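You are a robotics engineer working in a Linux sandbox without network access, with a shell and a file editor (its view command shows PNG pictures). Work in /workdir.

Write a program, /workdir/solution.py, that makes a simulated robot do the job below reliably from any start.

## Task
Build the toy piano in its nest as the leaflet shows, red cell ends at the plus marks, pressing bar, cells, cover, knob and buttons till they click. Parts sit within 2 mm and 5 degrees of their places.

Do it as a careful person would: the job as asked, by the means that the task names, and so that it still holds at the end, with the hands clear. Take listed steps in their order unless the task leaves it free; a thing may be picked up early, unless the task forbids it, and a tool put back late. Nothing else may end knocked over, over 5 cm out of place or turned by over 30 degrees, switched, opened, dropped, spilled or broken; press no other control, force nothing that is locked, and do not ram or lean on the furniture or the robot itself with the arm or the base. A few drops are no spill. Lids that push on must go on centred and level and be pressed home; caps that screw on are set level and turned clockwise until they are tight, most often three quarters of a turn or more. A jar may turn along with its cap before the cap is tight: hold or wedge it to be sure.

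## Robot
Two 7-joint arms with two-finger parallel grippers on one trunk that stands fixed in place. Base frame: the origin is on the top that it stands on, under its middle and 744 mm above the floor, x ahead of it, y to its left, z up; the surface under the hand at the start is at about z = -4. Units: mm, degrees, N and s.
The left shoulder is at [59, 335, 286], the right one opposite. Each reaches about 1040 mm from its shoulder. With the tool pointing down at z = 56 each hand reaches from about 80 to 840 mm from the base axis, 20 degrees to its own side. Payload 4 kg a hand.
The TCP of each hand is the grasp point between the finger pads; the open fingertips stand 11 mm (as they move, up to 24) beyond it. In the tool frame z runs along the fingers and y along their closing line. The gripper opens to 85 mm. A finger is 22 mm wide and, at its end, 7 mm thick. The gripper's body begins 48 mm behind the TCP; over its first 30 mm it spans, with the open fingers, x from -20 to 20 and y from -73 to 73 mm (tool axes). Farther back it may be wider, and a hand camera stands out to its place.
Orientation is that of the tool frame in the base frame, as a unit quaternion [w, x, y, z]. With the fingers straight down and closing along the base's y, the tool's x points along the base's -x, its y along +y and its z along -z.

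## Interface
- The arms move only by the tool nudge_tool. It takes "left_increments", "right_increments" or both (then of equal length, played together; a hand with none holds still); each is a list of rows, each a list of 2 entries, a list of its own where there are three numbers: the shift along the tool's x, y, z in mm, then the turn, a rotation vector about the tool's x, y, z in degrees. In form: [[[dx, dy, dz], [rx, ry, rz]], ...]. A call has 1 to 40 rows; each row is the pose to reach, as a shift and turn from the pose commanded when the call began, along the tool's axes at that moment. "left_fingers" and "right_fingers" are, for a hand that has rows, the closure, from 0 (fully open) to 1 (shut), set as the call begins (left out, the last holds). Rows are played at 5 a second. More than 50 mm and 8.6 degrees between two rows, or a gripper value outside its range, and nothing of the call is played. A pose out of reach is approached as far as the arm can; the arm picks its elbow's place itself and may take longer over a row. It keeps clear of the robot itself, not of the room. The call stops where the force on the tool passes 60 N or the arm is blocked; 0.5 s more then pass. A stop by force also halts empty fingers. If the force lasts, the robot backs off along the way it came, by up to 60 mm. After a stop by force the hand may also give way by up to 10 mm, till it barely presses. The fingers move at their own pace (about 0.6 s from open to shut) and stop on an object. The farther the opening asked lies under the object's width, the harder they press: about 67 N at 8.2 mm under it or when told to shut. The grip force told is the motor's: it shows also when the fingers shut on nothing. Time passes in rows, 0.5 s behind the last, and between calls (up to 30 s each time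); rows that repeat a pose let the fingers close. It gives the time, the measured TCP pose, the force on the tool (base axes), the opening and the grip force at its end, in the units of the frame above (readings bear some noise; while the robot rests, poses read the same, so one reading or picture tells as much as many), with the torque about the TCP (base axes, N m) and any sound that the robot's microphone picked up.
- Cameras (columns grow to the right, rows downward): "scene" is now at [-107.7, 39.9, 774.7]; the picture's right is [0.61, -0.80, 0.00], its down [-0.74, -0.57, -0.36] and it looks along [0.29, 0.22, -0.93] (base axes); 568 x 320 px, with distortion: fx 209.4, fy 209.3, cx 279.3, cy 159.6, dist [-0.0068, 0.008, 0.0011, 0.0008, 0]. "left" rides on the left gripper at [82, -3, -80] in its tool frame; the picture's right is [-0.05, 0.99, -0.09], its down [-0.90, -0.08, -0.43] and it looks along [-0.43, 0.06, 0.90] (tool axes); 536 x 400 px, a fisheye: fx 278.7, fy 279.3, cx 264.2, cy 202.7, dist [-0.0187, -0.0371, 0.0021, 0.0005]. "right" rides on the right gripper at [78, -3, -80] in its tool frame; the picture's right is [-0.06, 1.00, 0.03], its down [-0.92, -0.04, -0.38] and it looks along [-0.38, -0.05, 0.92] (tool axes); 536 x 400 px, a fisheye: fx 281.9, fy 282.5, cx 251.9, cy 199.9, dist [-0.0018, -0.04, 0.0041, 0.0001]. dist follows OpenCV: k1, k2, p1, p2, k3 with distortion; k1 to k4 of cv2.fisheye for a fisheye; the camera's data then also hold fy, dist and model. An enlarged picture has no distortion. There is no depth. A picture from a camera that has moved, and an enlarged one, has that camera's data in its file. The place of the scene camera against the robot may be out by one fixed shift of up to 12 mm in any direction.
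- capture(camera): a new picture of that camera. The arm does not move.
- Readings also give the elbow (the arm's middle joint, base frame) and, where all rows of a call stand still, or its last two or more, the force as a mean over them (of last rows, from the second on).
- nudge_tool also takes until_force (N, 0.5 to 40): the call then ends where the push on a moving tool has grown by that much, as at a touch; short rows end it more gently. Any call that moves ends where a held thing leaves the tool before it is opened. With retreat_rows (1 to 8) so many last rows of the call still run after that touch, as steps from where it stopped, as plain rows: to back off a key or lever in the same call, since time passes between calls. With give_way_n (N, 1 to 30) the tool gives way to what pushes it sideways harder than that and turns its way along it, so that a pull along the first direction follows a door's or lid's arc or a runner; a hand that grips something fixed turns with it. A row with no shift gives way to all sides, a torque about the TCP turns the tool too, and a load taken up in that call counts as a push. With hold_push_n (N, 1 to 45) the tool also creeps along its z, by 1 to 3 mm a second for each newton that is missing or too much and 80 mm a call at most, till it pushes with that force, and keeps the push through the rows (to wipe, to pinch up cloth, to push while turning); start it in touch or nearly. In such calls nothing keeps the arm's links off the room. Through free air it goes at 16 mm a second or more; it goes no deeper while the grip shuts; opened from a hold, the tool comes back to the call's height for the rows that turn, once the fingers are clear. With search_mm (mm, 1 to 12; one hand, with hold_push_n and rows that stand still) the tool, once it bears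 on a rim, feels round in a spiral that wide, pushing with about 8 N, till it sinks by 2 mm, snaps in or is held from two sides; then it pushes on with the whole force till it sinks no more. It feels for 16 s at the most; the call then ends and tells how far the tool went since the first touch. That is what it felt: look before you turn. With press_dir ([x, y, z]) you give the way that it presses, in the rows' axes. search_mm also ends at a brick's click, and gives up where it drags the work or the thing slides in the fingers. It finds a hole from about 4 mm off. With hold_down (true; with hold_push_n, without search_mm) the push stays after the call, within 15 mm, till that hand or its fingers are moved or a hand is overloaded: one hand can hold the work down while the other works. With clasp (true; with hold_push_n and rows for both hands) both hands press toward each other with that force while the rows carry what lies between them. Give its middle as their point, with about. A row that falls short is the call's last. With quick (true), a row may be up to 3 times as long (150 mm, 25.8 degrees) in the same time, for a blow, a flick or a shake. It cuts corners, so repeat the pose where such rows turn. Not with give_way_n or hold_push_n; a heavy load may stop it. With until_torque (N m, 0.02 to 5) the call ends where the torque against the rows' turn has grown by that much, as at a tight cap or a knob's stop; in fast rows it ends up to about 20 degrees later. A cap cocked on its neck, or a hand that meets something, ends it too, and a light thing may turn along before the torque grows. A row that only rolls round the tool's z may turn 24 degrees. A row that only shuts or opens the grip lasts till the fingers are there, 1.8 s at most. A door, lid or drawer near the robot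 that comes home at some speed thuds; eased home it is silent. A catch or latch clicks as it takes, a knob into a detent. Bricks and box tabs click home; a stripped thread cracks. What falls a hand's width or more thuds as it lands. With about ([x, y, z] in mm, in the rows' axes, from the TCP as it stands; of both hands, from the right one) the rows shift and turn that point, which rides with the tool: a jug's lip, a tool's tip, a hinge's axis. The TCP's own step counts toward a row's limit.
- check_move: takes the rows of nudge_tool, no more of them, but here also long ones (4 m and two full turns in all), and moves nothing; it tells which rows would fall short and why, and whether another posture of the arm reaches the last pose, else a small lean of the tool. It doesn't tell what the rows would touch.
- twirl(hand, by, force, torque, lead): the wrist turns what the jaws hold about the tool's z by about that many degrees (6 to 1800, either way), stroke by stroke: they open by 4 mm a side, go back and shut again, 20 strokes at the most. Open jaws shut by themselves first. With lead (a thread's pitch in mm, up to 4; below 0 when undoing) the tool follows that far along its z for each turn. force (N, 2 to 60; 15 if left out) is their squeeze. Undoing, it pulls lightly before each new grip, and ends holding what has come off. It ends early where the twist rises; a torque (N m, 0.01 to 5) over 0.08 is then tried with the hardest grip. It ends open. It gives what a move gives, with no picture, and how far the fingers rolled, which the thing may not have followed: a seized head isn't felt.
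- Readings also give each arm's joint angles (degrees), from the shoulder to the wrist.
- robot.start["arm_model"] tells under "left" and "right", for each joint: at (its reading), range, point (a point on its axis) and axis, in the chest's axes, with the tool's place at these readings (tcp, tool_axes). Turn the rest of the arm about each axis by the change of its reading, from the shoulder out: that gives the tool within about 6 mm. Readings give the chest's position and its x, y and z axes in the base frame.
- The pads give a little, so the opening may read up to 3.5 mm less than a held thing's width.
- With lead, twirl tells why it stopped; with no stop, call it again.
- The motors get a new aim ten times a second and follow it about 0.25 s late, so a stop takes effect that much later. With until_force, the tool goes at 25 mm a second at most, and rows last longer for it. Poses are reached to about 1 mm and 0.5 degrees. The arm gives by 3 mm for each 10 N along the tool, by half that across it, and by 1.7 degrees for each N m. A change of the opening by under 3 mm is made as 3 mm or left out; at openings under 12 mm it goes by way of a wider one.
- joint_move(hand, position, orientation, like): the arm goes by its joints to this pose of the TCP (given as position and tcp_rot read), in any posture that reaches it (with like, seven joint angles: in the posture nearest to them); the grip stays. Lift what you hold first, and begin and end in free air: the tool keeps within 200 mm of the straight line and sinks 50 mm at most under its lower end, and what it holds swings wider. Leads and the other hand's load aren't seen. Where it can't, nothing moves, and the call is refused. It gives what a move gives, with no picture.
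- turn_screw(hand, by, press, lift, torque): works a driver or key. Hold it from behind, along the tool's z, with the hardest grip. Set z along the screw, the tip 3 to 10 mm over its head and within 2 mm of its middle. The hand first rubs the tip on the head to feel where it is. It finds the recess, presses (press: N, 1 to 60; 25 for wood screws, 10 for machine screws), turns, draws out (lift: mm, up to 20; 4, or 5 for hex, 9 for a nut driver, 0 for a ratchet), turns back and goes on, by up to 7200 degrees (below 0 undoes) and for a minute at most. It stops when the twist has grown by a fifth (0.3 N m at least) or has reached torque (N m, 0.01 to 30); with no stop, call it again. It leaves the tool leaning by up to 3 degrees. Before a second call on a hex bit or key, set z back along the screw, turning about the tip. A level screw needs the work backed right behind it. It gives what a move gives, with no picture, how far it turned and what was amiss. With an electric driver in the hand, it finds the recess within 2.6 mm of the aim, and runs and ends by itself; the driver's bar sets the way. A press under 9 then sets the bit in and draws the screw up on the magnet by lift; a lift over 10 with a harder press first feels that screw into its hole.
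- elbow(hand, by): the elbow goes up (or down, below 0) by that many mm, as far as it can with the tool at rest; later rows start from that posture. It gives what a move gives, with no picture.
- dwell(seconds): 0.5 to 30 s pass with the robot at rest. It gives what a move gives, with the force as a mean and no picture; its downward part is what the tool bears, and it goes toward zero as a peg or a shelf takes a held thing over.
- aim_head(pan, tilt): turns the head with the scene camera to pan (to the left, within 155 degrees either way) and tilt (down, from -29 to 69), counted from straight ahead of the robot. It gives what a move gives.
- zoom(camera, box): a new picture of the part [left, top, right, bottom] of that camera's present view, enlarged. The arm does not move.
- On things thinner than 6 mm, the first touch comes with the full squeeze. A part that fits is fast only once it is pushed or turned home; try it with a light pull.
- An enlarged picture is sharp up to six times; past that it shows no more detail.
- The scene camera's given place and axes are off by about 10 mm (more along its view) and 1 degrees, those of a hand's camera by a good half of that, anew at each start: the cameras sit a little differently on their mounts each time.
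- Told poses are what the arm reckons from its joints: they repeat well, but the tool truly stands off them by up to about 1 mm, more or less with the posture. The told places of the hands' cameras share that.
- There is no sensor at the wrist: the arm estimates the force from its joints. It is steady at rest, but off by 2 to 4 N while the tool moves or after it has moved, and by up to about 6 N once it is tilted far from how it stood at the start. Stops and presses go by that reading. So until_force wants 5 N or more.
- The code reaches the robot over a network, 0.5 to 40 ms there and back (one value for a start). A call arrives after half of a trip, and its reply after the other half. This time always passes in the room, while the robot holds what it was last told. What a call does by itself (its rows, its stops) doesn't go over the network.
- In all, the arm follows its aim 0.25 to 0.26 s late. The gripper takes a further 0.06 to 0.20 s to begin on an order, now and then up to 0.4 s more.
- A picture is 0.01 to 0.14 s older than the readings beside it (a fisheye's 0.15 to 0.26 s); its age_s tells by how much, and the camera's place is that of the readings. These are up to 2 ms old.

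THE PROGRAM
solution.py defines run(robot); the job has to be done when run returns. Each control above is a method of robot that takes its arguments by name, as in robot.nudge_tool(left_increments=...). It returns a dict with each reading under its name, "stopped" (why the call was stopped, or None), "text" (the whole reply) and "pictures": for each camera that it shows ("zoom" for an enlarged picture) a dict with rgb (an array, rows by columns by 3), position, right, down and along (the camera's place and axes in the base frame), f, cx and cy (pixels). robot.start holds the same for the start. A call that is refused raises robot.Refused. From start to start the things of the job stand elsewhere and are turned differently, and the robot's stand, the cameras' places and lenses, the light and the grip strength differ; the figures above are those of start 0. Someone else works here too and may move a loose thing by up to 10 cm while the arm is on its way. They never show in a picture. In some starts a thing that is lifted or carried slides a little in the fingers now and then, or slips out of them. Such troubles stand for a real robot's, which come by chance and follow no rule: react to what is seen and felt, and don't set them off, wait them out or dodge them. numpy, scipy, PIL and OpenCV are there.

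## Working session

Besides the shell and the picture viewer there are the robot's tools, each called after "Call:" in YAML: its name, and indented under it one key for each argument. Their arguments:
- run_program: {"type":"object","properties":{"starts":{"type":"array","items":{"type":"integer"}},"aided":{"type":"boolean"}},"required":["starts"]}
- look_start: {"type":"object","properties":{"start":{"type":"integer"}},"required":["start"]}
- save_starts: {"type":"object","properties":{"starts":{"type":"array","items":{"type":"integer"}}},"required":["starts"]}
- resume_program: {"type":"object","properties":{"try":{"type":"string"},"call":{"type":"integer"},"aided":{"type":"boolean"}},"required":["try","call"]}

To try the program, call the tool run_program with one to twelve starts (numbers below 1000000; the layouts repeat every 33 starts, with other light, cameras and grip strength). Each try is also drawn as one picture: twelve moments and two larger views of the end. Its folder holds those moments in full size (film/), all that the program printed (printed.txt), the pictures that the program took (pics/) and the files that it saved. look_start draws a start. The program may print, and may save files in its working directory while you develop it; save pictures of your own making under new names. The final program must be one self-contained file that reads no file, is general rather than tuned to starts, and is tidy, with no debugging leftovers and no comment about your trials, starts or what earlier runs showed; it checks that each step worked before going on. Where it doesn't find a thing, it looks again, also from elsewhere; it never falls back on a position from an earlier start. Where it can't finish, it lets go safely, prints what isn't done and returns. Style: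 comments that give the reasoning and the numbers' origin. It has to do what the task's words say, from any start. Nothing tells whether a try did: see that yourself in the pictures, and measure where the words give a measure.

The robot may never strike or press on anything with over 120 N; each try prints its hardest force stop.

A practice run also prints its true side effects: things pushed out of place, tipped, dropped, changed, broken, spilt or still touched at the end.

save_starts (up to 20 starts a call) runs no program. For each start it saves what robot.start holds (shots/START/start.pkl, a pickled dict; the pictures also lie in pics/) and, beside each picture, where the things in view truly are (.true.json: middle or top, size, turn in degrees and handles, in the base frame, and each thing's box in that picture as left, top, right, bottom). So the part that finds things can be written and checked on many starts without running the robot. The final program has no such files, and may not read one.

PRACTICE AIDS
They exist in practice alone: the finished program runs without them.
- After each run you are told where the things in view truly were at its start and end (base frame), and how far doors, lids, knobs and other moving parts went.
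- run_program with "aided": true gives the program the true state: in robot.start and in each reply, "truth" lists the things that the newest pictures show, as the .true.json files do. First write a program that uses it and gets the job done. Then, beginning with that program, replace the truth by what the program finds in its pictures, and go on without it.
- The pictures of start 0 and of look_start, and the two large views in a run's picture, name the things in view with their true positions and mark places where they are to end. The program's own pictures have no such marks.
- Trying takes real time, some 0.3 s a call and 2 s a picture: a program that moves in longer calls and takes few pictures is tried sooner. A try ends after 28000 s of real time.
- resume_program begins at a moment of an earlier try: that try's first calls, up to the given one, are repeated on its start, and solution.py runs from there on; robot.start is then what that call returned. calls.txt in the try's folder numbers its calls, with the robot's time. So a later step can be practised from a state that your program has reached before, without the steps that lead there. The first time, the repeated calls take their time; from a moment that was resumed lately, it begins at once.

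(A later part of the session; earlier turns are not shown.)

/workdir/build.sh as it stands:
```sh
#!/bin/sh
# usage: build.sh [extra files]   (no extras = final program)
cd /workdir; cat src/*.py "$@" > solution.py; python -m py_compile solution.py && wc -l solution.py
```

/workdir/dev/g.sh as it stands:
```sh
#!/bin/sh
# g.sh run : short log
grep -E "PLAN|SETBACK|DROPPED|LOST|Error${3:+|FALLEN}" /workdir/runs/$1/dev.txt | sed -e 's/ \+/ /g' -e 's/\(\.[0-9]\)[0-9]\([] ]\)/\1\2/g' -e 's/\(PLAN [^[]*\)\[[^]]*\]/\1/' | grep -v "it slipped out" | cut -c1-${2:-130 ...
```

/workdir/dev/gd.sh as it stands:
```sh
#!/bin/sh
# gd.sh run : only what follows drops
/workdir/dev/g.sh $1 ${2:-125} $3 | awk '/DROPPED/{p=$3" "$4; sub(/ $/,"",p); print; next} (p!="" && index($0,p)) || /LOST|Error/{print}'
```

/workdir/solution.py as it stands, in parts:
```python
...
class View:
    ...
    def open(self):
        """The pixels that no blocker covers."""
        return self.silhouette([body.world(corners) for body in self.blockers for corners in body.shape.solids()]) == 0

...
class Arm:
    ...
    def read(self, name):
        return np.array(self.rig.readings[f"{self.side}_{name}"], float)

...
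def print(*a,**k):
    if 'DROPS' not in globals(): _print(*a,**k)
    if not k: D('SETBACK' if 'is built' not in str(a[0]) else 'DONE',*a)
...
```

View /workdir/v/a.png

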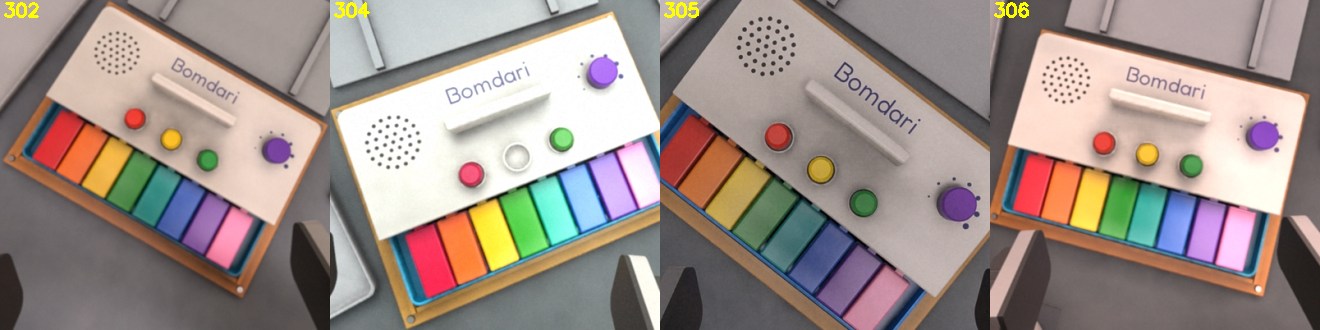

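```bash
cd /workdir && cat src/k_search.py
```

```text
# ---------------------------------------------------------------------------
# Keeping track of what lies where on the table.
# ---------------------------------------------------------------------------
class Table:
    def __init__(self, arms, base, parts):
        self.arms, self.room, self.base, self.parts = arms, arms[0].room, base, parts
        # The bench ends about 620 mm to the left of the base and 370 before it; the wall is 420 behind it.
        grid = np.array(list(itertools.product(span(600, 40), span(360, 40) + 30, [-FLOOR_HEIGHT])))
        points = apply(base.pose, grid)
        self.points = points[[self.room.clearance(np.append(p, 0)[None]) > -20 for p in points]]
        self.unseen = np.ones(len(self.points))
        self.sightings = {part.looks: [] for part in parts}     # the best first
        self.refuted = {part.looks: [] for part in parts}       # those that a closer look did not bear out
        self.key_hues = []
        # Where both arms reach, from x = 0 to 800 and y = -550 to 550 in cells of 2 mm: whether it looked bare.
        self.bare = np.zeros((400, 550), np.uint8)

    @cached_property
    def lookouts(self):
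        """Poses high above the table, each with the points that its camera sees steeply, past the fingers."""
        found = []
        for arm, bearing, radius, spin, tilt in itertools.product(
                self.arms, range(-90, 91, 18), (260, 380, 500, 620), (0, 80, -80, 155, -155), (0, 20)):
            T = arm.charted([bearing, radius, self.room.table + 270, 0, 0, spin]) @ turn(Y * tilt)
            if arm.posture(T) and arm.clearance(T, WIDE) > 30:
                camera = T @ arm.mount
                q = apply(inv(camera), self.points)
                ray = unit(self.points - camera[:3, 3])
                found.append((arm, T, (np.abs(q[:, :2]).max(1) < 0.68 * q[:, 2]) & (ray[:, 2] < -0.75)
                              & (ray @ T[:3, 0] > -0.6 * ray @ T[:3, 2])))
        return found

    def survey(self, weights):
        """Takes the picture that shows most of the weighted, unseen points for the least travel, if there is one."""
        wanted = weights * self.unseen
        arm, T, seen = max(self.lookouts, key=lambda c: c[2] @ wanted / (c[0].effort(c[1]) + 30 + 15 * c[0].parked))
        if seen @ wanted < 0.5:
            return False
        self.lookouts = [c for c in self.lookouts if c[1] is not T]
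        with suppress(Setback):
            arm.travel(T, WIDE)
            view = arm.look(apply(arm.pose @ arm.mount, around(Z, 0.78)))
            self.unseen[seen] = 0
            self.note(view, view.on_level(view.centre - (0, 60), self.room.table), 300)
        return True

    def note(self, view, middle, reach):
        """Looks in the view for bare table, and for the parts that have not yet been seen clearly."""
        x, y = np.indices(self.bare.shape)
        uv = view.project(np.dstack([2 * x, 2 * y - 550, 0 * x + self.room.table]))[0]
        shown = view.shows(uv) & (sample(cv2.erode(np.uint8(view.open), np.ones((15, 15))), uv) > 0)
        self.bare[shown] = sample(cv2.dilate(np.uint8(view.steps | (view.chroma() > 0.5)), np.ones((5, 5))), uv)[shown] == 0
        waiting = [part for part in self.parts if not part.seated]
        for looks, part in {part.looks: part for part in waiting[::-1]}.items():
            known = self.sightings[looks]
            if sum(body.score > 0.7 and self.could_be(part, body) for body in known) < sum(other.looks == looks for other in waiting):
                found = spot(view, part, self.room.table, self.base.scale, middle, reach)
                found = [body for body in found if self.loose(part, body)]
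                self.key_hues += [body.hue for body in found if part.kind is KEY and body.score > 0.6]
                known += found
                known.sort(key=lambda body: -body.score)
                known[:] = [body for i, body in enumerate(known) if all(apart(body, other) > 11 for other in known[:i])]
        for part in waiting:
            self.tune(part)

    @property
    def hue_shift(self):
        """The hues of all keys are shifted alike, by up to half of the step from red to orange."""
        shifts = span(15, 1)
        misses = np.abs(wrap(np.subtract.outer(np.subtract.outer(self.key_hues, shifts), list(HUES.values())))).min(2)
        return shifts[np.argmin(np.sum(np.minimum(misses, 12) ** 2, axis=0) + shifts ** 2 / 4)]

    def tune(self, part):
        """Sets the hues in which a key is sought; for one that may have fallen on the base, short of the base's."""
        if part.kind is KEY:
            part.hue = HUES[part.colour] + self.hue_shift
            step = wrap(self.base.hue - part.hue)
            if part.astray and 8 < abs(step) < 34:
                part.hue += step / 2 - np.copysign(17, step)

    def could_be(self, part, body):
        """Whether a key's hue is nearer to that part's than to any other key's."""
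        return body.hue is None or part.colour == min(HUES, key=lambda name: abs(wrap(body.hue - self.hue_shift - HUES[name])))

    def look_about(self, arm, body):
        """A thing that was moved lies within 100 mm; all else may have changed as well."""
        self.unseen[:] = 1
        self.note(arm.look(around(body.middle, 110 + body.size / 2)), body.middle, 130)

    def loose(self, part, body):
        """Whether it is neither printed on a leaflet nor something that is known to be there.

        The ends of two built-in cells look like one more, and the bar makes a poor match for the strip.
        """
        known = [Body(part.kind.shape, shift(self.base.world(other.seat[:3, 3])) @ turn(rotvec(self.base.pose)))
                 for other in self.parts if other.seated and other.looks == part.looks]
        known += [bar for bar in self.sightings[BAR.name, None][:1] if part.kind is STRIP and body.score < 0.33]
        return (self.room.clearance(np.append(body.middle, 0)[None]) > -12
                and not any(covers(other, body, 8) and abs(other.pose[:3, 0] @ body.pose[:3, 0]) > 0.97 for other in known))

    def forget(self, body):
        """Clears the place of a body that is about to be taken: look-alikes go with the thing itself."""
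        corners = body.shape.corners()
        outline = body.world(corners * 1.1 + 5 * np.sign(corners - corners.mean(0)))[:, 1::-1] / 2 + (275, 0)
        cv2.fillConvexPoly(self.bare, cv2.convexHull(np.int32(outline)), 1)
        for known in self.sightings.values():
            known[:] = [other for other in known if not covers(body, other)]

    def credit(self, part, body):
        """A sighting's score; less where a closer look found nothing, where another part fits better, or far from a fall."""
        rivals = [other for looks, known in self.sightings.items() for other in known
                  if looks[0] != part.kind.name and other.score > body.score]
        doubts = (sum(covers(other, body) for other in rivals) + 2 * (not self.could_be(part, body))
                  + sum(covers(other, body, 14) for other in self.refuted[part.looks]))
        return body.score * 0.6 ** doubts / (1 + part.astray * apart(body, part.body or self.base) / 400)

    def next_sighting(self, part):
        """The likeliest place of the part. If none is known, looks around its last place first, then everywhere."""
        known, credit = self.sightings[part.looks], partial(self.credit, part)
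        for _ in range(3):
            for reach in (130, 300, np.inf):
                near = np.linalg.norm(self.points - (part.body or self.base).middle, axis=1) < reach
                while max(map(credit, known), default=0) < 0.33 and self.survey(near):
                    pass
            if known:
                return known.pop(int(np.argmax([credit(body) for body in known])))
            self.unseen[:] = 1
            part.astray = True
        raise Lost(f"the {part.name} is nowhere to be seen")

    def neighbours(self, body):
        return [other for known in self.sightings.values() for other in known
                if other.score > 0.6 and 14 < apart(body, other) < 160]

    def free_spots(self, part, attitude):
        """Poses on bare table, with room for the fingers, for the part lying so; the handiest for both arms first."""
        shape = part.kind.laid
        corners = apply(attitude, shape.corners() * self.base.scale)
        lo, hi = corners.min(0), corners.max(0)
        resting = shift(-(lo[0] + hi[0]) / 2, -(lo[1] + hi[1]) / 2, -lo[2]) @ attitude
        if part.kind.long and part.home is not None:
            yield from (part.home @ turn(Z * yaw) @ resting for yaw in (0, 180))
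        spots = [shift(x, y, self.room.table) for x in range(160, 660, 25) for y in range(-400, 401, 25)]
        spots.sort(key=lambda T: max(abs(np.linalg.norm((T[:3, 3] - arm.shoulder)[:2]) - 440) for arm in self.arms))
        margin = 20 if max(hi - lo) < 110 else 10
        patch = np.array(list(itertools.product(*(span((b - a) / 2 + margin, 2) for a, b in zip(lo[:2], hi)), [0])))
        # The cover's top is as plain as the table.
        taken = [self.base] + [body for known in self.sightings.values() for body in known if body.score > 0.5]
        for T, yaw in itertools.product(spots, range(0, 360, 30)):
            x, y, z = apply(T @ turn(Z * yaw), patch).T
            pose = T @ turn(Z * yaw) @ resting
            if (self.bare[np.int32(x / 2), np.int32(y / 2 + 275)].all() and self.room.clearance(np.c_[x, y, z, 0 * z]) > 0
                    and not any(covers(body, Body(shape, pose)) for body in taken)):
                yield pose


def covers(body, other, margin=5):
    """Whether the other one's middle lies on the body, seen from above."""
    lo, hi = body.shape.corners()[[0, -1], :2]
    return bool(np.all(np.abs(body.local(other.middle)[:2] - (lo + hi) / 2) < (hi - lo) / 2 + margin))
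```

```bash
cd /workdir && for s in 302 305 306; do echo == $s; dev/gd.sh 074_start$s | grep -E "LOST|DROPPED|SETBACK" | cut -c1-110; tail -3 runs/074_start$s/printed.txt; done
```

```text
== 302
 670.6 DROPPED cell 1
 706.7 SETBACK cell 1: it is not where it was thought to be
 855.1 DROPPED cell 2
 876.5 SETBACK cell 2: it is not where it was thought to be
 975.4 SETBACK cell 2: the fingers met something beside it
1002.9 SETBACK cell 2: the fingers met something beside it
1044.8 SETBACK cell 2: the fingers met something beside it
1086.9 SETBACK cell 2: the fingers met something beside it
1129.2 SETBACK cell 2: the fingers met something beside it
1171.7 SETBACK cell 2: the fingers met something beside it
1207.2 SETBACK cell 2: the fingers met something beside it
1239.5 SETBACK cell 2: the fingers met something beside it
1273.4 SETBACK cell 2: the fingers met something beside it
1499.3 DROPPED cell 3
1516.1 SETBACK cell 3: it is not where it was thought to be
1761.1 DROPPED purple knob
1788.2 SETBACK purple knob: it is not where it was thought to be
2021.1 DROPPED red button
2043.1 SETBACK red button: it is not where it was thought to be
2109.4 SETBACK red button: the fingers met something beside it
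2205.8 SETBACK red button: the fingers closed to 25.2 mm with 44 N on a part 17.0 mm wide
2453.4 DROPPED yellow button
2517.5 SETBACK yellow button: the fingers closed to 8.3 mm with 4 N on a part 17.0 mm wide
2661.4 DROPPED green button
2680.2 SETBACK green button: it is not where it was thought to be
== 305
 985.2 DROPPED cell 1
1001.2 SETBACK cell 1: it is not where it was thought to be
1130.2 DROPPED cell 2
1174.6 SETBACK cell 2: the fingers met something beside it
1608.8 DROPPED cell 3
1833.4 DROPPED purple knob
1868.1 SETBACK purple knob: it is not where it was thought to be
2062.0 DROPPED red button
2093.3 SETBACK red button: it is not where it was thought to be
2158.8 SETBACK red button: the fingers met something beside it
2227.6 SETBACK red button: the fingers met something beside it
2290.0 SETBACK red button: the fingers met something beside it
2354.6 SETBACK red button: the fingers met something beside it
2429.2 SETBACK red button: the fingers met something beside it
2496.0 SETBACK red button: the fingers met something beside it
2552.1 SETBACK red button: the fingers met something beside it
2591.1 SETBACK red button: the fingers met something beside it
2634.5 SETBACK red button: the fingers met something beside it
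2930.7 DROPPED yellow button
2946.7 SETBACK yellow button: it is not where it was thought to be
3181.9 DROPPED green button
3275.8 SETBACK green button: the fingers closed to 22.8 mm with 42 N on a part 17.5 mm wide
== 306
 957.8 DROPPED cell 1
1154.0 DROPPED cell 2
1177.0 SETBACK cell 2: it is not where it was thought to be
1570.4 DROPPED cell 3
1584.6 SETBACK cell 3: it is not where it was thought to be
1690.8 DROPPED purple knob
1735.8 SETBACK purple knob: it is not where it was thought to be
1871.9 DROPPED red button
1907.0 SETBACK red button: it is not where it was thought to be
2160.7 DROPPED yellow button
2206.8 SETBACK yellow button: the fingers closed to 21.2 mm with 58 N on a part 18.0 mm wide
2321.3 SETBACK yellow button: something is in the way on the free spot
2429.0 DROPPED green button
```

```bash
cd /workdir && ./build.sh && wc solution.py && python -m pyflakes solution.py 2>&1 | head; awk 'length>135' solution.py | wc -l; awk '{ if (length>m) m=length } END {print m}' solution.py; grep -nE "truth|open\(|pickle|print\(|DROPS|imwrite|start [0-9]|trial|earlier" solution.py; python - <<'E'
import ast,re,collections
s=open('solution.py').read()
t=ast.parse(s)
names=collections.Counter(re.findall(r'[A-Za-z_]\w*',re.sub(r'#.*','',s)))
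for n in ast.walk(t):
    if isinstance(n,(ast.FunctionDef,ast.ClassDef)) and names[n.name]<2: print('unused def',n.name)
    if isinstance(n,ast.Name) and isinstance(n.ctx,ast.Store) and names[n.id]<2: print('unused name',n.id,n.lineno)
    if isinstance(n,ast.Attribute) and isinstance(n.ctx,ast.Store) and names[n.attr]<2: print('unused attr',n.attr,n.lineno)
    if isinstance(n,ast.arg) and names[n.arg]<2: print('unused arg',n.arg,n.lineno)
E
```

```text
2933 solution.py
  2933  19954 151419 solution.py
python3.13: No module named pyflakes
2
139
563:    def open(self):
2884:                print(f"{part.name}: {setback}")
2915:            print(f"All parts are fitted, but these do not look right: {doubtful}." if doubtful else "The piano is built.")
2917:            print(f"All parts are fitted, but there was no last look: {setback}.")
2919:            print(f"Stopped, as {loss}. Not fitted: {', '.join(part.name for part in self.parts if not part.seated)}.")
2932:            print(f"Setting up: {setback}")
2933:    print("Nothing is built.")
```

Call:
run_program:
  starts: [307,308,309,310,311,312,313,314,315,316,317,318]

```text
start 307: the program ran to its end; ended at 1154 s after 678 calls; force stops 0; side effects: none; picture: runs/075_start307/film.png
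truly, at the start (base frame, mm): contact board middle [467.0, 197.0, 7.0], turned 84.0 degrees; dome strip middle [520.0, 191.0, 8.0], turned -98.0 degrees; red piano key middle [347.0, 537.0, 3.0], turned -89.0 degrees; orange piano key middle [516.0, 440.0, 3.0], turned 66.0 degrees; yellow piano key middle [351.0, 613.0, 3.0], turned -124.0 degrees; green piano key middle [533.0, 599.0, 3.0], turned -129.0 degrees; teal piano key middle [656.0, 457.0, -1.0], turned -4.0 degrees; blue piano key middle [156.0, 379.0, -1.0], turned 17.0 degrees; purple piano key middle [658.0, 678.0, -1.0], turned 80.0 degrees; pink piano key middle [248.0, 622.0, -1.0], turned -15.0 degrees; large speaker middle [497.0, -200.0, -1.0], turned -128.0 degrees; key bar middle [557.0, 197.0, 10.0], turned 85.0 degrees; dry cell middle [382.0, 30.0, -1.0], turned -90.0 degrees; dry cell middle [382.0, -66.0, 5.0], turned -24.0 degrees; dry cell middle [393.0, -248.0, 5.0], turned -139.0 degrees; piano cover middle [199.0, -72.0, 15.0], turned -123.0 degrees
truly, at the end (base frame, mm): contact board middle [283.0, 223.0, 6.0], turned 82.0 degrees; dome strip middle [284.0, 223.0, 11.0], turned -98.0 degrees; red piano key middle [322.0, 311.0, 22.0], turned -98.0 degrees; orange piano key middle [318.0, 285.0, 22.0], turned -97.0 degrees; yellow piano key middle [314.0, 259.0, 22.0], turned -97.0 degrees; green piano key middle [311.0, 232.0, 22.0], turned -97.0 degrees; teal piano key middle [307.0, 206.0, 22.0], turned -97.0 degrees; blue piano key middle [304.0, 180.0, 22.0], turned -97.0 degrees; purple piano key middle [301.0, 154.0, 22.0], turned -98.0 degrees; pink piano key middle [297.0, 128.0, 22.0], turned -98.0 degrees; large speaker middle [399.0, 299.0, 9.0], turned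 88.0 degrees; key bar middle [351.0, 214.0, 31.0], turned -98.0 degrees; dry cell middle [380.0, 141.0, 14.0], turned -97.0 degrees; dry cell middle [387.0, 192.0, 14.0], turned -98.0 degrees; piano cover middle [370.0, 211.0, 40.0], turned -98.0 degrees; volume knob middle [365.0, 122.0, 48.0], turned 30.0 degrees
The piano is built.

start 308: the program ran to its end; ended at 1462 s after 811 calls; force stops 0; side effects: none; picture: runs/075_start308/film.png
truly, at the start (base frame, mm): contact board middle [427.0, 326.0, 10.0], turned 92.0 degrees; dome strip middle [476.0, 325.0, 11.0], turned -87.0 degrees; red piano key middle [365.0, 689.0, 6.0], turned -80.0 degrees; orange piano key middle [414.0, 534.0, 6.0], turned 81.0 degrees; yellow piano key middle [279.0, 577.0, 6.0], turned 137.0 degrees; green piano key middle [259.0, 820.0, 2.0], turned 95.0 degrees; teal piano key middle [356.0, 747.0, 6.0], turned 82.0 degrees; blue piano key middle [233.0, 714.0, 6.0], turned 122.0 degrees; purple piano key middle [537.0, 591.0, 2.0], turned -81.0 degrees; pink piano key middle [74.0, 616.0, 2.0], turned 61.0 degrees; large speaker middle [591.0, -39.0, 1.0], turned -100.0 degrees; key bar middle [511.0, 322.0, 13.0], turned -83.0 degrees; dry cell middle [329.0, 86.0, 2.0], turned 114.0 degrees; dry cell middle [378.0, 15.0, 11.0], turned -101.0 degrees; dry cell middle [408.0, -134.0, 6.0], turned 94.0 degrees; piano cover middle [157.0, -12.0, 18.0], turned -86.0 degrees
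truly, at the end (base frame, mm): contact board middle [235.0, 312.0, 8.0], turned 93.0 degrees; dome strip middle [236.0, 312.0, 14.0], turned -87.0 degrees; red piano key middle [256.0, 409.0, 25.0], turned -87.0 degrees; orange piano key middle [259.0, 382.0, 25.0], turned -86.0 degrees; yellow piano key middle [260.0, 355.0, 25.0], turned -87.0 degrees; green piano key middle [261.0, 328.0, 25.0], turned -87.0 degrees; teal piano key middle [263.0, 300.0, 25.0], turned -87.0 degrees; blue piano key middle [265.0, 273.0, 25.0], turned -87.0 degrees; purple piano key middle [266.0, 245.0, 25.0], turned -87.0 degrees; pink piano key middle [268.0, 218.0, 25.0], turned -87.0 degrees; large speaker middle [338.0, 412.0, 12.0], turned 126.0 degrees; key bar middle [305.0, 316.0, 35.0], turned -87.0 degrees; dry cell middle [347.0, 301.0, 17.0], turned -87.0 degrees; dry cell middle [344.0, 354.0, 17.0], turned -87.0 degrees; dry cell middle [350.0, 248.0, 17.0], turned -87.0 degrees; piano cover middle [325.0, 317.0, 43.0], turned -87.0 degrees
pink key: it is not where it was thought to be
pink key: it is not where it was thought to be
The piano is built.

start 309: the program ran to its end; ended at 2156 s after 1076 calls; force stops 1, the hardest at 60 N; side effects: none; picture: runs/075_start309/film.png
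truly, at the start (base frame, mm): contact board middle [360.0, 306.0, 6.0], turned -76.0 degrees; dome strip middle [416.0, 312.0, 8.0], turned -85.0 degrees; red piano key middle [296.0, 616.0, 2.0], turned 104.0 degrees; orange piano key middle [179.0, 689.0, 2.0], turned 92.0 degrees; yellow piano key middle [314.0, 512.0, 2.0], turned -97.0 degrees; green piano key middle [310.0, 684.0, 2.0], turned -73.0 degrees; teal piano key middle [189.0, 577.0, 2.0], turned 159.0 degrees; blue piano key middle [485.0, 626.0, -1.0], turned -66.0 degrees; purple piano key middle [192.0, 488.0, 2.0], turned -111.0 degrees; pink piano key middle [39.0, 497.0, -1.0], turned -27.0 degrees; large speaker middle [500.0, -142.0, 2.0], turned -108.0 degrees; key bar middle [447.0, 312.0, 9.0], turned 94.0 degrees; dry cell middle [372.0, 128.0, -1.0], turned 6.0 degrees; dry cell middle [383.0, 12.0, 5.0], turned 3.0 degrees; dry cell middle [388.0, -140.0, 5.0], turned -82.0 degrees; piano cover middle [149.0, -63.0, 15.0], turned 82.0 degrees
truly, at the end (base frame, mm): contact board middle [174.0, 291.0, 5.0], turned -85.0 degrees; dome strip middle [174.0, 291.0, 11.0], turned -85.0 degrees; red piano key middle [194.0, 389.0, 22.0], turned -84.0 degrees; orange piano key middle [196.0, 362.0, 22.0], turned -85.0 degrees; yellow piano key middle [198.0, 334.0, 22.0], turned -85.0 degrees; green piano key middle [200.0, 307.0, 22.0], turned -85.0 degrees; teal piano key middle [203.0, 279.0, 22.0], turned -85.0 degrees; blue piano key middle [205.0, 252.0, 22.0], turned -85.0 degrees; purple piano key middle [208.0, 225.0, 22.0], turned -84.0 degrees; pink piano key middle [210.0, 197.0, 22.0], turned -85.0 degrees; large speaker middle [276.0, 395.0, 9.0], turned -101.0 degrees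; key bar middle [245.0, 297.0, 32.0], turned 95.0 degrees; dry cell middle [287.0, 283.0, 13.0], turned -85.0 degrees; dry cell middle [282.0, 336.0, 13.0], turned -85.0 degrees; dry cell middle [292.0, 230.0, 13.0], turned -85.0 degrees; piano cover middle [265.0, 299.0, 41.0], turned -85.0 degrees
speaker: it slipped out of the fingers
cell 1: it has come to lie off its seat
cell 1: the catch does not let go of it
cell 1: the catch does not let go of it
cell 1: the catch does not let go of it
cell 1: the catch does not let go of it
cell 1: the other hand cannot hold the piano down
cell 1: the catch does not let go of it
The piano is built.

start 310: the program ran to its end; ended at 1259 s after 730 calls; force stops 0; side effects: none; picture: runs/075_start310/film.png
truly, at the start (base frame, mm): contact board middle [456.0, 446.0, 13.0], turned -91.0 degrees; dome strip middle [511.0, 440.0, 14.0], turned -98.0 degrees; red piano key middle [354.0, 868.0, 9.0], turned -107.0 degrees; orange piano key middle [634.0, 708.0, 5.0], turned 11.0 degrees; yellow piano key middle [507.0, 812.0, 9.0], turned 26.0 degrees; green piano key middle [362.0, 689.0, 9.0], turned 56.0 degrees; teal piano key middle [176.0, 702.0, 5.0], turned 141.0 degrees; blue piano key middle [320.0, 799.0, 9.0], turned -94.0 degrees; purple piano key middle [484.0, 952.0, 5.0], turned 110.0 degrees; pink piano key middle [473.0, 665.0, 9.0], turned -88.0 degrees; large speaker middle [472.0, 168.0, 11.0], turned 32.0 degrees; key bar middle [544.0, 439.0, 16.0], turned 80.0 degrees; dry cell middle [392.0, 174.0, 11.0], turned -38.0 degrees; dry cell middle [369.0, 140.0, 15.0], turned -106.0 degrees; dry cell middle [371.0, 20.0, 11.0], turned -14.0 degrees; piano cover middle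 [84.0, 164.0, 21.0], turned -163.0 degrees
truly, at the end (base frame, mm): contact board middle [272.0, 472.0, 12.0], turned 82.0 degrees; dome strip middle [272.0, 473.0, 17.0], turned 82.0 degrees; red piano key middle [312.0, 562.0, 28.0], turned -98.0 degrees; orange piano key middle [308.0, 536.0, 28.0], turned -98.0 degrees; yellow piano key middle [304.0, 509.0, 28.0], turned -98.0 degrees; green piano key middle [300.0, 482.0, 28.0], turned -98.0 degrees; teal piano key middle [297.0, 455.0, 28.0], turned -98.0 degrees; blue piano key middle [294.0, 428.0, 28.0], turned -98.0 degrees; purple piano key middle [290.0, 402.0, 28.0], turned -98.0 degrees; pink piano key middle [286.0, 375.0, 28.0], turned -99.0 degrees; large speaker middle [391.0, 549.0, 15.0], turned 37.0 degrees; key bar middle [341.0, 463.0, 38.0], turned -98.0 degrees; dry cell middle [371.0, 388.0, 20.0], turned -98.0 degrees; dry cell middle [378.0, 440.0, 20.0], turned -99.0 degrees; dry cell middle [385.0, 492.0, 20.0], turned -98.0 degrees; piano cover middle [360.0, 460.0, 47.0], turned -98.0 degrees
purple key: it has come to lie off its seat
The piano is built.

start 311: the program ran to its end; ended at 1468 s after 805 calls; force stops 0; side effects: none; picture: runs/075_start311/film.png
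truly, at the start (base frame, mm): contact board middle [434.0, 30.0, 12.0], turned 85.0 degrees; dome strip middle [484.0, 24.0, 13.0], turned -91.0 degrees; red piano key middle [425.0, 419.0, 8.0], turned -80.0 degrees; orange piano key middle [412.0, 463.0, 8.0], turned -102.0 degrees; yellow piano key middle [286.0, 344.0, 8.0], turned 76.0 degrees; green piano key middle [280.0, 477.0, 8.0], turned 99.0 degrees; teal piano key middle [287.0, 417.0, 8.0], turned -88.0 degrees; blue piano key middle [86.0, 189.0, 4.0], turned -45.0 degrees; purple piano key middle [326.0, 281.0, 8.0], turned -95.0 degrees; pink piano key middle [593.0, 304.0, 4.0], turned -133.0 degrees; large speaker middle [547.0, -239.0, 4.0], turned 63.0 degrees; key bar middle [549.0, 19.0, 10.0], turned 93.0 degrees; dry cell middle [417.0, -177.0, 10.0], turned 58.0 degrees; dry cell middle [343.0, -319.0, 9.0], turned 178.0 degrees; dry cell middle [376.0, -405.0, 9.0], turned 64.0 degrees; piano cover middle [226.0, -233.0, 20.0], turned 81.0 degrees
truly, at the end (base frame, mm): contact board middle [252.0, 54.0, 11.0], turned -93.0 degrees; dome strip middle [252.0, 53.0, 16.0], turned -93.0 degrees; red piano key middle [284.0, 147.0, 27.0], turned -93.0 degrees; orange piano key middle [283.0, 120.0, 27.0], turned -93.0 degrees; yellow piano key middle [281.0, 93.0, 27.0], turned -93.0 degrees; green piano key middle [280.0, 66.0, 27.0], turned -93.0 degrees; teal piano key middle [279.0, 39.0, 27.0], turned -93.0 degrees; blue piano key middle [277.0, 12.0, 27.0], turned -94.0 degrees; purple piano key middle [276.0, -16.0, 27.0], turned -93.0 degrees; pink piano key middle [275.0, -43.0, 27.0], turned -93.0 degrees; large speaker middle [364.0, 141.0, 14.0], turned -75.0 degrees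; key bar middle [322.0, 50.0, 37.0], turned -93.0 degrees; dry cell middle [363.0, 83.0, 19.0], turned -93.0 degrees; piano cover middle [341.0, 49.0, 46.0], turned -93.0 degrees; volume knob middle [344.0, -42.0, 53.0], turned 18.0 degrees; red tune button middle [311.0, 89.0, 53.0], turned 25.0 degrees
contact board: it slipped out of the fingers
dome strip: it slipped out of the fingers
key bar: it slipped out of the fingers
The piano is built.

start 312: the program ran to its end; ended at 1185 s after 684 calls; force stops 0; side effects: none; picture: runs/075_start312/film.png
truly, at the start (base frame, mm): contact board middle [474.0, 182.0, 11.0], turned 82.0 degrees; dome strip middle [525.0, 175.0, 12.0], turned -98.0 degrees; red piano key middle [195.0, 359.0, 3.0], turned -161.0 degrees; orange piano key middle [393.0, 614.0, 7.0], turned -98.0 degrees; yellow piano key middle [357.0, 547.0, 7.0], turned -97.0 degrees; green piano key middle [479.0, 403.0, 7.0], turned 50.0 degrees; teal piano key middle [491.0, 557.0, 7.0], turned -131.0 degrees; blue piano key middle [447.0, 502.0, 7.0], turned 93.0 degrees; purple piano key middle [416.0, 736.0, 3.0], turned 98.0 degrees; pink piano key middle [247.0, 733.0, 3.0], turned 110.0 degrees; large speaker middle [499.0, -348.0, 3.0], turned 139.0 degrees; key bar middle [583.0, 159.0, 14.0], turned 78.0 degrees; dry cell middle [469.0, -2.0, 10.0], turned -130.0 degrees; dry cell middle [408.0, -136.0, 10.0], turned -117.0 degrees; dry cell middle [354.0, -245.0, 9.0], turned -110.0 degrees; piano cover middle [197.0, -79.0, 20.0], turned -96.0 degrees
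truly, at the end (base frame, mm): contact board middle [283.0, 208.0, 10.0], turned 82.0 degrees; dome strip middle [283.0, 208.0, 17.0], turned -98.0 degrees; red piano key middle [326.0, 304.0, 28.0], turned -98.0 degrees; orange piano key middle [322.0, 276.0, 28.0], turned -98.0 degrees; yellow piano key middle [318.0, 247.0, 28.0], turned -98.0 degrees; green piano key middle [313.0, 219.0, 28.0], turned -98.0 degrees; teal piano key middle [309.0, 190.0, 28.0], turned -98.0 degrees; blue piano key middle [305.0, 161.0, 28.0], turned -98.0 degrees; purple piano key middle [301.0, 132.0, 28.0], turned -97.0 degrees; pink piano key middle [297.0, 104.0, 28.0], turned -97.0 degrees; large speaker middle [410.0, 291.0, 14.0], turned 176.0 degrees; key bar middle [357.0, 198.0, 38.0], turned 82.0 degrees; dry cell middle [389.0, 119.0, 19.0], turned -98.0 degrees; dry cell middle [404.0, 229.0, 19.0], turned -98.0 degrees; piano cover middle [377.0, 195.0, 47.0], turned -98.0 degrees; volume knob middle [372.0, 98.0, 55.0], turned -159.0 degrees
The piano is built.

start 313: the program ran to its end; ended at 1368 s after 758 calls; force stops 0; side effects: none; picture: runs/075_start313/film.png
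truly, at the start (base frame, mm): contact board middle [336.0, 426.0, 9.0], turned -85.0 degrees; dome strip middle [381.0, 431.0, 10.0], turned -79.0 degrees; red piano key middle [124.0, 644.0, 5.0], turned -62.0 degrees; orange piano key middle [191.0, 797.0, 5.0], turned 56.0 degrees; yellow piano key middle [427.0, 805.0, 1.0], turned 6.0 degrees; green piano key middle [237.0, 715.0, 5.0], turned 122.0 degrees; teal piano key middle [55.0, 808.0, 5.0], turned -89.0 degrees; blue piano key middle [175.0, 905.0, 5.0], turned -55.0 degrees; purple piano key middle [115.0, 693.0, 5.0], turned -71.0 degrees; pink piano key middle [66.0, 733.0, 5.0], turned 119.0 degrees; large speaker middle [445.0, 10.0, 5.0], turned 54.0 degrees; key bar middle [426.0, 440.0, 12.0], turned -79.0 degrees; dry cell middle [252.0, 228.0, 2.0], turned 82.0 degrees; dry cell middle [274.0, 110.0, 2.0], turned -73.0 degrees; dry cell middle [395.0, 48.0, 11.0], turned -73.0 degrees; piano cover middle [139.0, 81.0, 17.0], turned -74.0 degrees
truly, at the end (base frame, mm): contact board middle [154.0, 382.0, 8.0], turned -77.0 degrees; dome strip middle [154.0, 383.0, 13.0], turned -77.0 degrees; red piano key middle [158.0, 479.0, 24.0], turned -77.0 degrees; orange piano key middle [164.0, 453.0, 24.0], turned -77.0 degrees; yellow piano key middle [170.0, 427.0, 24.0], turned -76.0 degrees; green piano key middle [176.0, 401.0, 24.0], turned -77.0 degrees; teal piano key middle [182.0, 375.0, 24.0], turned -77.0 degrees; blue piano key middle [188.0, 349.0, 24.0], turned -77.0 degrees; purple piano key middle [194.0, 323.0, 24.0], turned -76.0 degrees; pink piano key middle [200.0, 297.0, 24.0], turned -76.0 degrees; large speaker middle [237.0, 495.0, 11.0], turned -61.0 degrees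; key bar middle [220.0, 398.0, 34.0], turned 103.0 degrees; dry cell middle [273.0, 340.0, 16.0], turned -77.0 degrees; dry cell middle [262.0, 390.0, 17.0], turned -78.0 degrees; dry cell middle [251.0, 440.0, 16.0], turned -78.0 degrees; piano cover middle [239.0, 402.0, 42.0], turned -77.0 degrees
The piano is built.

start 314: the program ran to its end; ended at 1120 s after 673 calls; force stops 0; side effects: none; picture: runs/075_start314/film.png
truly, at the start (base frame, mm): contact board middle [436.0, -183.0, 9.0], turned 96.0 degrees; dome strip middle [487.0, -171.0, 10.0], turned -81.0 degrees; red piano key middle [380.0, 160.0, 5.0], turned -84.0 degrees; orange piano key middle [216.0, 179.0, 5.0], turned 12.0 degrees; yellow piano key middle [559.0, 137.0, 1.0], turned -162.0 degrees; green piano key middle [421.0, 58.0, 5.0], turned -171.0 degrees; teal piano key middle [344.0, 237.0, 5.0], turned -77.0 degrees; blue piano key middle [294.0, 309.0, 1.0], turned 116.0 degrees; purple piano key middle [232.0, 18.0, 5.0], turned 99.0 degrees; pink piano key middle [238.0, 72.0, 5.0], turned 91.0 degrees; large speaker middle [685.0, -473.0, 1.0], turned -34.0 degrees; key bar middle [536.0, -172.0, 12.0], turned -89.0 degrees; dry cell middle [485.0, -350.0, 8.0], turned -100.0 degrees; dry cell middle [489.0, -470.0, 8.0], turned -92.0 degrees; dry cell middle [469.0, -542.0, 8.0], turned 98.0 degrees; piano cover middle [285.0, -498.0, 18.0], turned -80.0 degrees
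truly, at the end (base frame, mm): contact board middle [250.0, -193.0, 8.0], turned -80.0 degrees; dome strip middle [250.0, -193.0, 15.0], turned 100.0 degrees; red piano key middle [262.0, -90.0, 26.0], turned -80.0 degrees; orange piano key middle [266.0, -117.0, 26.0], turned -81.0 degrees; yellow piano key middle [271.0, -146.0, 26.0], turned -80.0 degrees; green piano key middle [276.0, -174.0, 26.0], turned -81.0 degrees; teal piano key middle [281.0, -202.0, 26.0], turned -80.0 degrees; blue piano key middle [285.0, -230.0, 26.0], turned -80.0 degrees; purple piano key middle [290.0, -259.0, 26.0], turned -81.0 degrees; pink piano key middle [294.0, -287.0, 26.0], turned -81.0 degrees; large speaker middle [345.0, -78.0, 12.0], turned -40.0 degrees; key bar middle [322.0, -181.0, 36.0], turned 100.0 degrees; dry cell middle [376.0, -246.0, 17.0], turned -80.0 degrees; dry cell middle [367.0, -192.0, 17.0], turned -80.0 degrees; dry cell middle [357.0, -138.0, 17.0], turned -81.0 degrees; piano cover middle [342.0, -177.0, 45.0], turned -80.0 degrees
The piano is built.

start 315: the program ran to its end; ended at 1162 s after 698 calls; force stops 0; side effects: none; picture: runs/075_start315/film.png
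truly, at the start (base frame, mm): contact board middle [502.0, 357.0, 9.0], turned 77.0 degrees; dome strip middle [551.0, 344.0, 10.0], turned -104.0 degrees; red piano key middle [742.0, 579.0, 2.0], turned 164.0 degrees; orange piano key middle [158.0, 423.0, 2.0], turned -43.0 degrees; yellow piano key middle [357.0, 692.0, 6.0], turned 168.0 degrees; green piano key middle [529.0, 586.0, 6.0], turned 90.0 degrees; teal piano key middle [510.0, 674.0, 6.0], turned -129.0 degrees; blue piano key middle [254.0, 705.0, 2.0], turned 144.0 degrees; purple piano key middle [544.0, 755.0, 6.0], turned 101.0 degrees; pink piano key middle [422.0, 776.0, 6.0], turned 102.0 degrees; large speaker middle [539.0, 83.0, 1.0], turned 57.0 degrees; key bar middle [592.0, 315.0, 12.0], turned 72.0 degrees; dry cell middle [360.0, 107.0, 11.0], turned 76.0 degrees; dry cell middle [372.0, 62.0, 8.0], turned -10.0 degrees; dry cell middle [321.0, -52.0, 11.0], turned 76.0 degrees; piano cover middle [187.0, 100.0, 17.0], turned 59.0 degrees
truly, at the end (base frame, mm): contact board middle [320.0, 403.0, 8.0], turned -104.0 degrees; dome strip middle [320.0, 402.0, 13.0], turned 76.0 degrees; red piano key middle [368.0, 485.0, 24.0], turned -104.0 degrees; orange piano key middle [362.0, 460.0, 24.0], turned -104.0 degrees; yellow piano key middle [355.0, 434.0, 24.0], turned -104.0 degrees; green piano key middle [349.0, 409.0, 24.0], turned -104.0 degrees; teal piano key middle [342.0, 384.0, 24.0], turned -104.0 degrees; blue piano key middle [335.0, 359.0, 24.0], turned -105.0 degrees; purple piano key middle [330.0, 333.0, 24.0], turned -104.0 degrees; pink piano key middle [323.0, 308.0, 24.0], turned -104.0 degrees; large speaker middle [442.0, 464.0, 12.0], turned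 -123.0 degrees; key bar middle [385.0, 386.0, 33.0], turned 76.0 degrees; dry cell middle [430.0, 409.0, 16.0], turned -104.0 degrees; dry cell middle [418.0, 361.0, 16.0], turned -104.0 degrees; dry cell middle [406.0, 312.0, 16.0], turned -104.0 degrees; piano cover middle [403.0, 382.0, 42.0], turned -104.0 degrees
blue key: it slipped out of the fingers
red button: it slipped out of the fingers
The piano is built.

start 316: the program ran to its end; ended at 1221 s after 702 calls; force stops 0; side effects: none; picture: runs/075_start316/film.png
truly, at the start (base frame, mm): contact board middle [461.0, 250.0, 12.0], turned 94.0 degrees; dome strip middle [508.0, 246.0, 13.0], turned -93.0 degrees; red piano key middle [333.0, 659.0, 8.0], turned -89.0 degrees; orange piano key middle [410.0, 741.0, 4.0], turned -114.0 degrees; yellow piano key middle [431.0, 528.0, 8.0], turned 29.0 degrees; green piano key middle [416.0, 446.0, 8.0], turned 75.0 degrees; teal piano key middle [636.0, 621.0, 4.0], turned -116.0 degrees; blue piano key middle [473.0, 616.0, 8.0], turned 22.0 degrees; purple piano key middle [331.0, 584.0, 8.0], turned -109.0 degrees; pink piano key middle [301.0, 520.0, 8.0], turned -112.0 degrees; large speaker middle [413.0, -164.0, 10.0], turned -173.0 degrees; key bar middle [556.0, 254.0, 15.0], turned 85.0 degrees; dry cell middle [324.0, -38.0, 5.0], turned -126.0 degrees; dry cell middle [407.0, -53.0, 10.0], turned -167.0 degrees; dry cell middle [332.0, -208.0, 5.0], turned -40.0 degrees; piano cover middle [206.0, -19.0, 20.0], turned -81.0 degrees
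truly, at the end (base frame, mm): contact board middle [278.0, 275.0, 11.0], turned 85.0 degrees; dome strip middle [278.0, 275.0, 16.0], turned -95.0 degrees; red piano key middle [314.0, 365.0, 27.0], turned -95.0 degrees; orange piano key middle [312.0, 339.0, 27.0], turned -96.0 degrees; yellow piano key middle [309.0, 312.0, 27.0], turned -96.0 degrees; green piano key middle [307.0, 286.0, 27.0], turned -96.0 degrees; teal piano key middle [304.0, 259.0, 27.0], turned -96.0 degrees; blue piano key middle [302.0, 233.0, 27.0], turned -96.0 degrees; purple piano key middle [299.0, 206.0, 27.0], turned -96.0 degrees; pink piano key middle [297.0, 180.0, 27.0], turned -96.0 degrees; large speaker middle [393.0, 356.0, 15.0], turned -12.0 degrees; key bar middle [347.0, 268.0, 37.0], turned -95.0 degrees; dry cell middle [384.0, 248.0, 19.0], turned -95.0 degrees; dry cell middle [389.0, 299.0, 19.0], turned -96.0 degrees; dry cell middle [380.0, 196.0, 19.0], turned -96.0 degrees; piano cover middle [366.0, 266.0, 45.0], turned -95.0 degrees
dome strip: it slipped out of the fingers
dome strip: the fingers met something beside it
The piano is built.

start 317: the program ran to its end; ended at 1024 s after 622 calls; force stops 0; side effects: none; picture: runs/075_start317/film.png
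truly, at the start (base frame, mm): contact board middle [536.0, 343.0, 12.0], turned 74.0 degrees; dome strip middle [581.0, 335.0, 14.0], turned -103.0 degrees; red piano key middle [478.0, 746.0, 9.0], turned 18.0 degrees; orange piano key middle [606.0, 656.0, 9.0], turned -89.0 degrees; yellow piano key middle [541.0, 554.0, 9.0], turned 59.0 degrees; green piano key middle [413.0, 633.0, 9.0], turned 115.0 degrees; teal piano key middle [564.0, 826.0, 5.0], turned -103.0 degrees; blue piano key middle [267.0, 713.0, 5.0], turned 10.0 degrees; purple piano key middle [724.0, 592.0, 5.0], turned 85.0 degrees; pink piano key middle [421.0, 576.0, 9.0], turned 78.0 degrees; large speaker middle [605.0, 31.0, 5.0], turned 39.0 degrees; key bar middle [627.0, 333.0, 16.0], turned -102.0 degrees; dry cell middle [336.0, 132.0, 6.0], turned 78.0 degrees; dry cell middle [418.0, 44.0, 16.0], turned 77.0 degrees; dry cell middle [333.0, -116.0, 5.0], turned -39.0 degrees; piano cover middle [235.0, 75.0, 23.0], turned -92.0 degrees
truly, at the end (base frame, mm): contact board middle [342.0, 392.0, 12.0], turned 76.0 degrees; dome strip middle [343.0, 391.0, 19.0], turned -104.0 degrees; red piano key middle [395.0, 485.0, 30.0], turned -103.0 degrees; orange piano key middle [388.0, 456.0, 30.0], turned -103.0 degrees; yellow piano key middle [381.0, 428.0, 30.0], turned -104.0 degrees; green piano key middle [374.0, 399.0, 30.0], turned -104.0 degrees; teal piano key middle [368.0, 371.0, 30.0], turned -104.0 degrees; blue piano key middle [361.0, 342.0, 30.0], turned -103.0 degrees; purple piano key middle [354.0, 314.0, 30.0], turned -104.0 degrees; pink piano key middle [347.0, 285.0, 30.0], turned -104.0 degrees; large speaker middle [478.0, 462.0, 16.0], turned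 57.0 degrees; key bar middle [415.0, 374.0, 41.0], turned 77.0 degrees; dry cell middle [440.0, 291.0, 21.0], turned -103.0 degrees; dry cell middle [466.0, 401.0, 21.0], turned -103.0 degrees; dry cell middle [453.0, 346.0, 21.0], turned -103.0 degrees; piano cover middle [436.0, 369.0, 50.0], turned -103.0 degrees
The piano is built.

start 318: the program ran to its end; ended at 1123 s after 663 calls; force stops 0; side effects: none; picture: runs/075_start318/film.png
truly, at the start (base frame, mm): contact board middle [461.0, 130.0, 7.0], turned 81.0 degrees; dome strip middle [512.0, 128.0, 8.0], turned -96.0 degrees; red piano key middle [644.0, 442.0, 0.0], turned -170.0 degrees; orange piano key middle [359.0, 474.0, 3.0], turned -5.0 degrees; yellow piano key middle [594.0, 638.0, 0.0], turned -56.0 degrees; green piano key middle [533.0, 516.0, 3.0], turned 59.0 degrees; teal piano key middle [359.0, 346.0, 3.0], turned -111.0 degrees; blue piano key middle [691.0, 349.0, 0.0], turned -105.0 degrees; purple piano key middle [482.0, 375.0, 3.0], turned 104.0 degrees; pink piano key middle [189.0, 438.0, 0.0], turned -34.0 degrees; large speaker middle [427.0, -249.0, 5.0], turned 4.0 degrees; key bar middle [563.0, 105.0, 10.0], turned 88.0 degrees; dry cell middle [323.0, -75.0, 0.0], turned -93.0 degrees; dry cell middle [381.0, -187.0, 10.0], turned -100.0 degrees; dry cell middle [348.0, -348.0, 0.0], turned 145.0 degrees; piano cover middle [162.0, -142.0, 17.0], turned -100.0 degrees
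truly, at the end (base frame, mm): contact board middle [277.0, 146.0, 7.0], turned 83.0 degrees; dome strip middle [276.0, 146.0, 13.0], turned -97.0 degrees; red piano key middle [317.0, 241.0, 24.0], turned -97.0 degrees; orange piano key middle [313.0, 213.0, 24.0], turned -97.0 degrees; yellow piano key middle [309.0, 185.0, 24.0], turned -97.0 degrees; green piano key middle [306.0, 156.0, 24.0], turned -97.0 degrees; teal piano key middle [303.0, 128.0, 24.0], turned -96.0 degrees; blue piano key middle [299.0, 99.0, 24.0], turned -97.0 degrees; purple piano key middle [296.0, 71.0, 24.0], turned -97.0 degrees; pink piano key middle [292.0, 43.0, 24.0], turned -97.0 degrees; large speaker middle [400.0, 229.0, 10.0], turned -3.0 degrees; key bar middle [349.0, 137.0, 34.0], turned -97.0 degrees; dry cell middle [382.0, 58.0, 15.0], turned -97.0 degrees; dry cell middle [395.0, 168.0, 15.0], turned -96.0 degrees; piano cover middle [370.0, 134.0, 43.0], turned -97.0 degrees; volume knob middle [366.0, 38.0, 51.0], turned -165.0 degrees
The piano is built.
```

```bash
cd /workdir && cp solution.py dev/final_v2.py && python dev/t22.py runs/075_* && cat dev/t22.py && ls runs/075_start309 && ls runs/075_start309/film | head -20
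```

```text
# montage of the last look at the whole piano: t22.py runs...
import sys,glob,cv2,numpy as np
ims=[]
for d in sys.argv[1:]:
    fs=sorted(glob.glob(d+'/pics/*_zoom.png'),key=lambda f:int(f.split('/')[-1].split('_')[0]))
    im=cv2.imread(fs[-14]); h=im.shape[0]; im=cv2.resize(im[h//8:-h//8,h//8:-h//8],(330,330),interpolation=cv2.INTER_AREA)
    cv2.putText(im,d.split('start')[-1],(3,16),0,0.6,(0,255,255),2); ims.append(im)
while len(ims)%4: ims.append(ims[0]*0)
cv2.imwrite('v/a.png',np.vstack([np.hstack(ims[i:i+4]) for i in range(0,len(ims),4)]))
calls.txt
film
film.png
pics
printed.txt
solution.py
00_0s.png
01_58s.png
02_120s.png
03_204s.png
04_327s.png
05_512s.png
06_782s.png
07_967s.png
08_1196s.png
09_1474s.png
10_1816s.png
11_2156s.png
```

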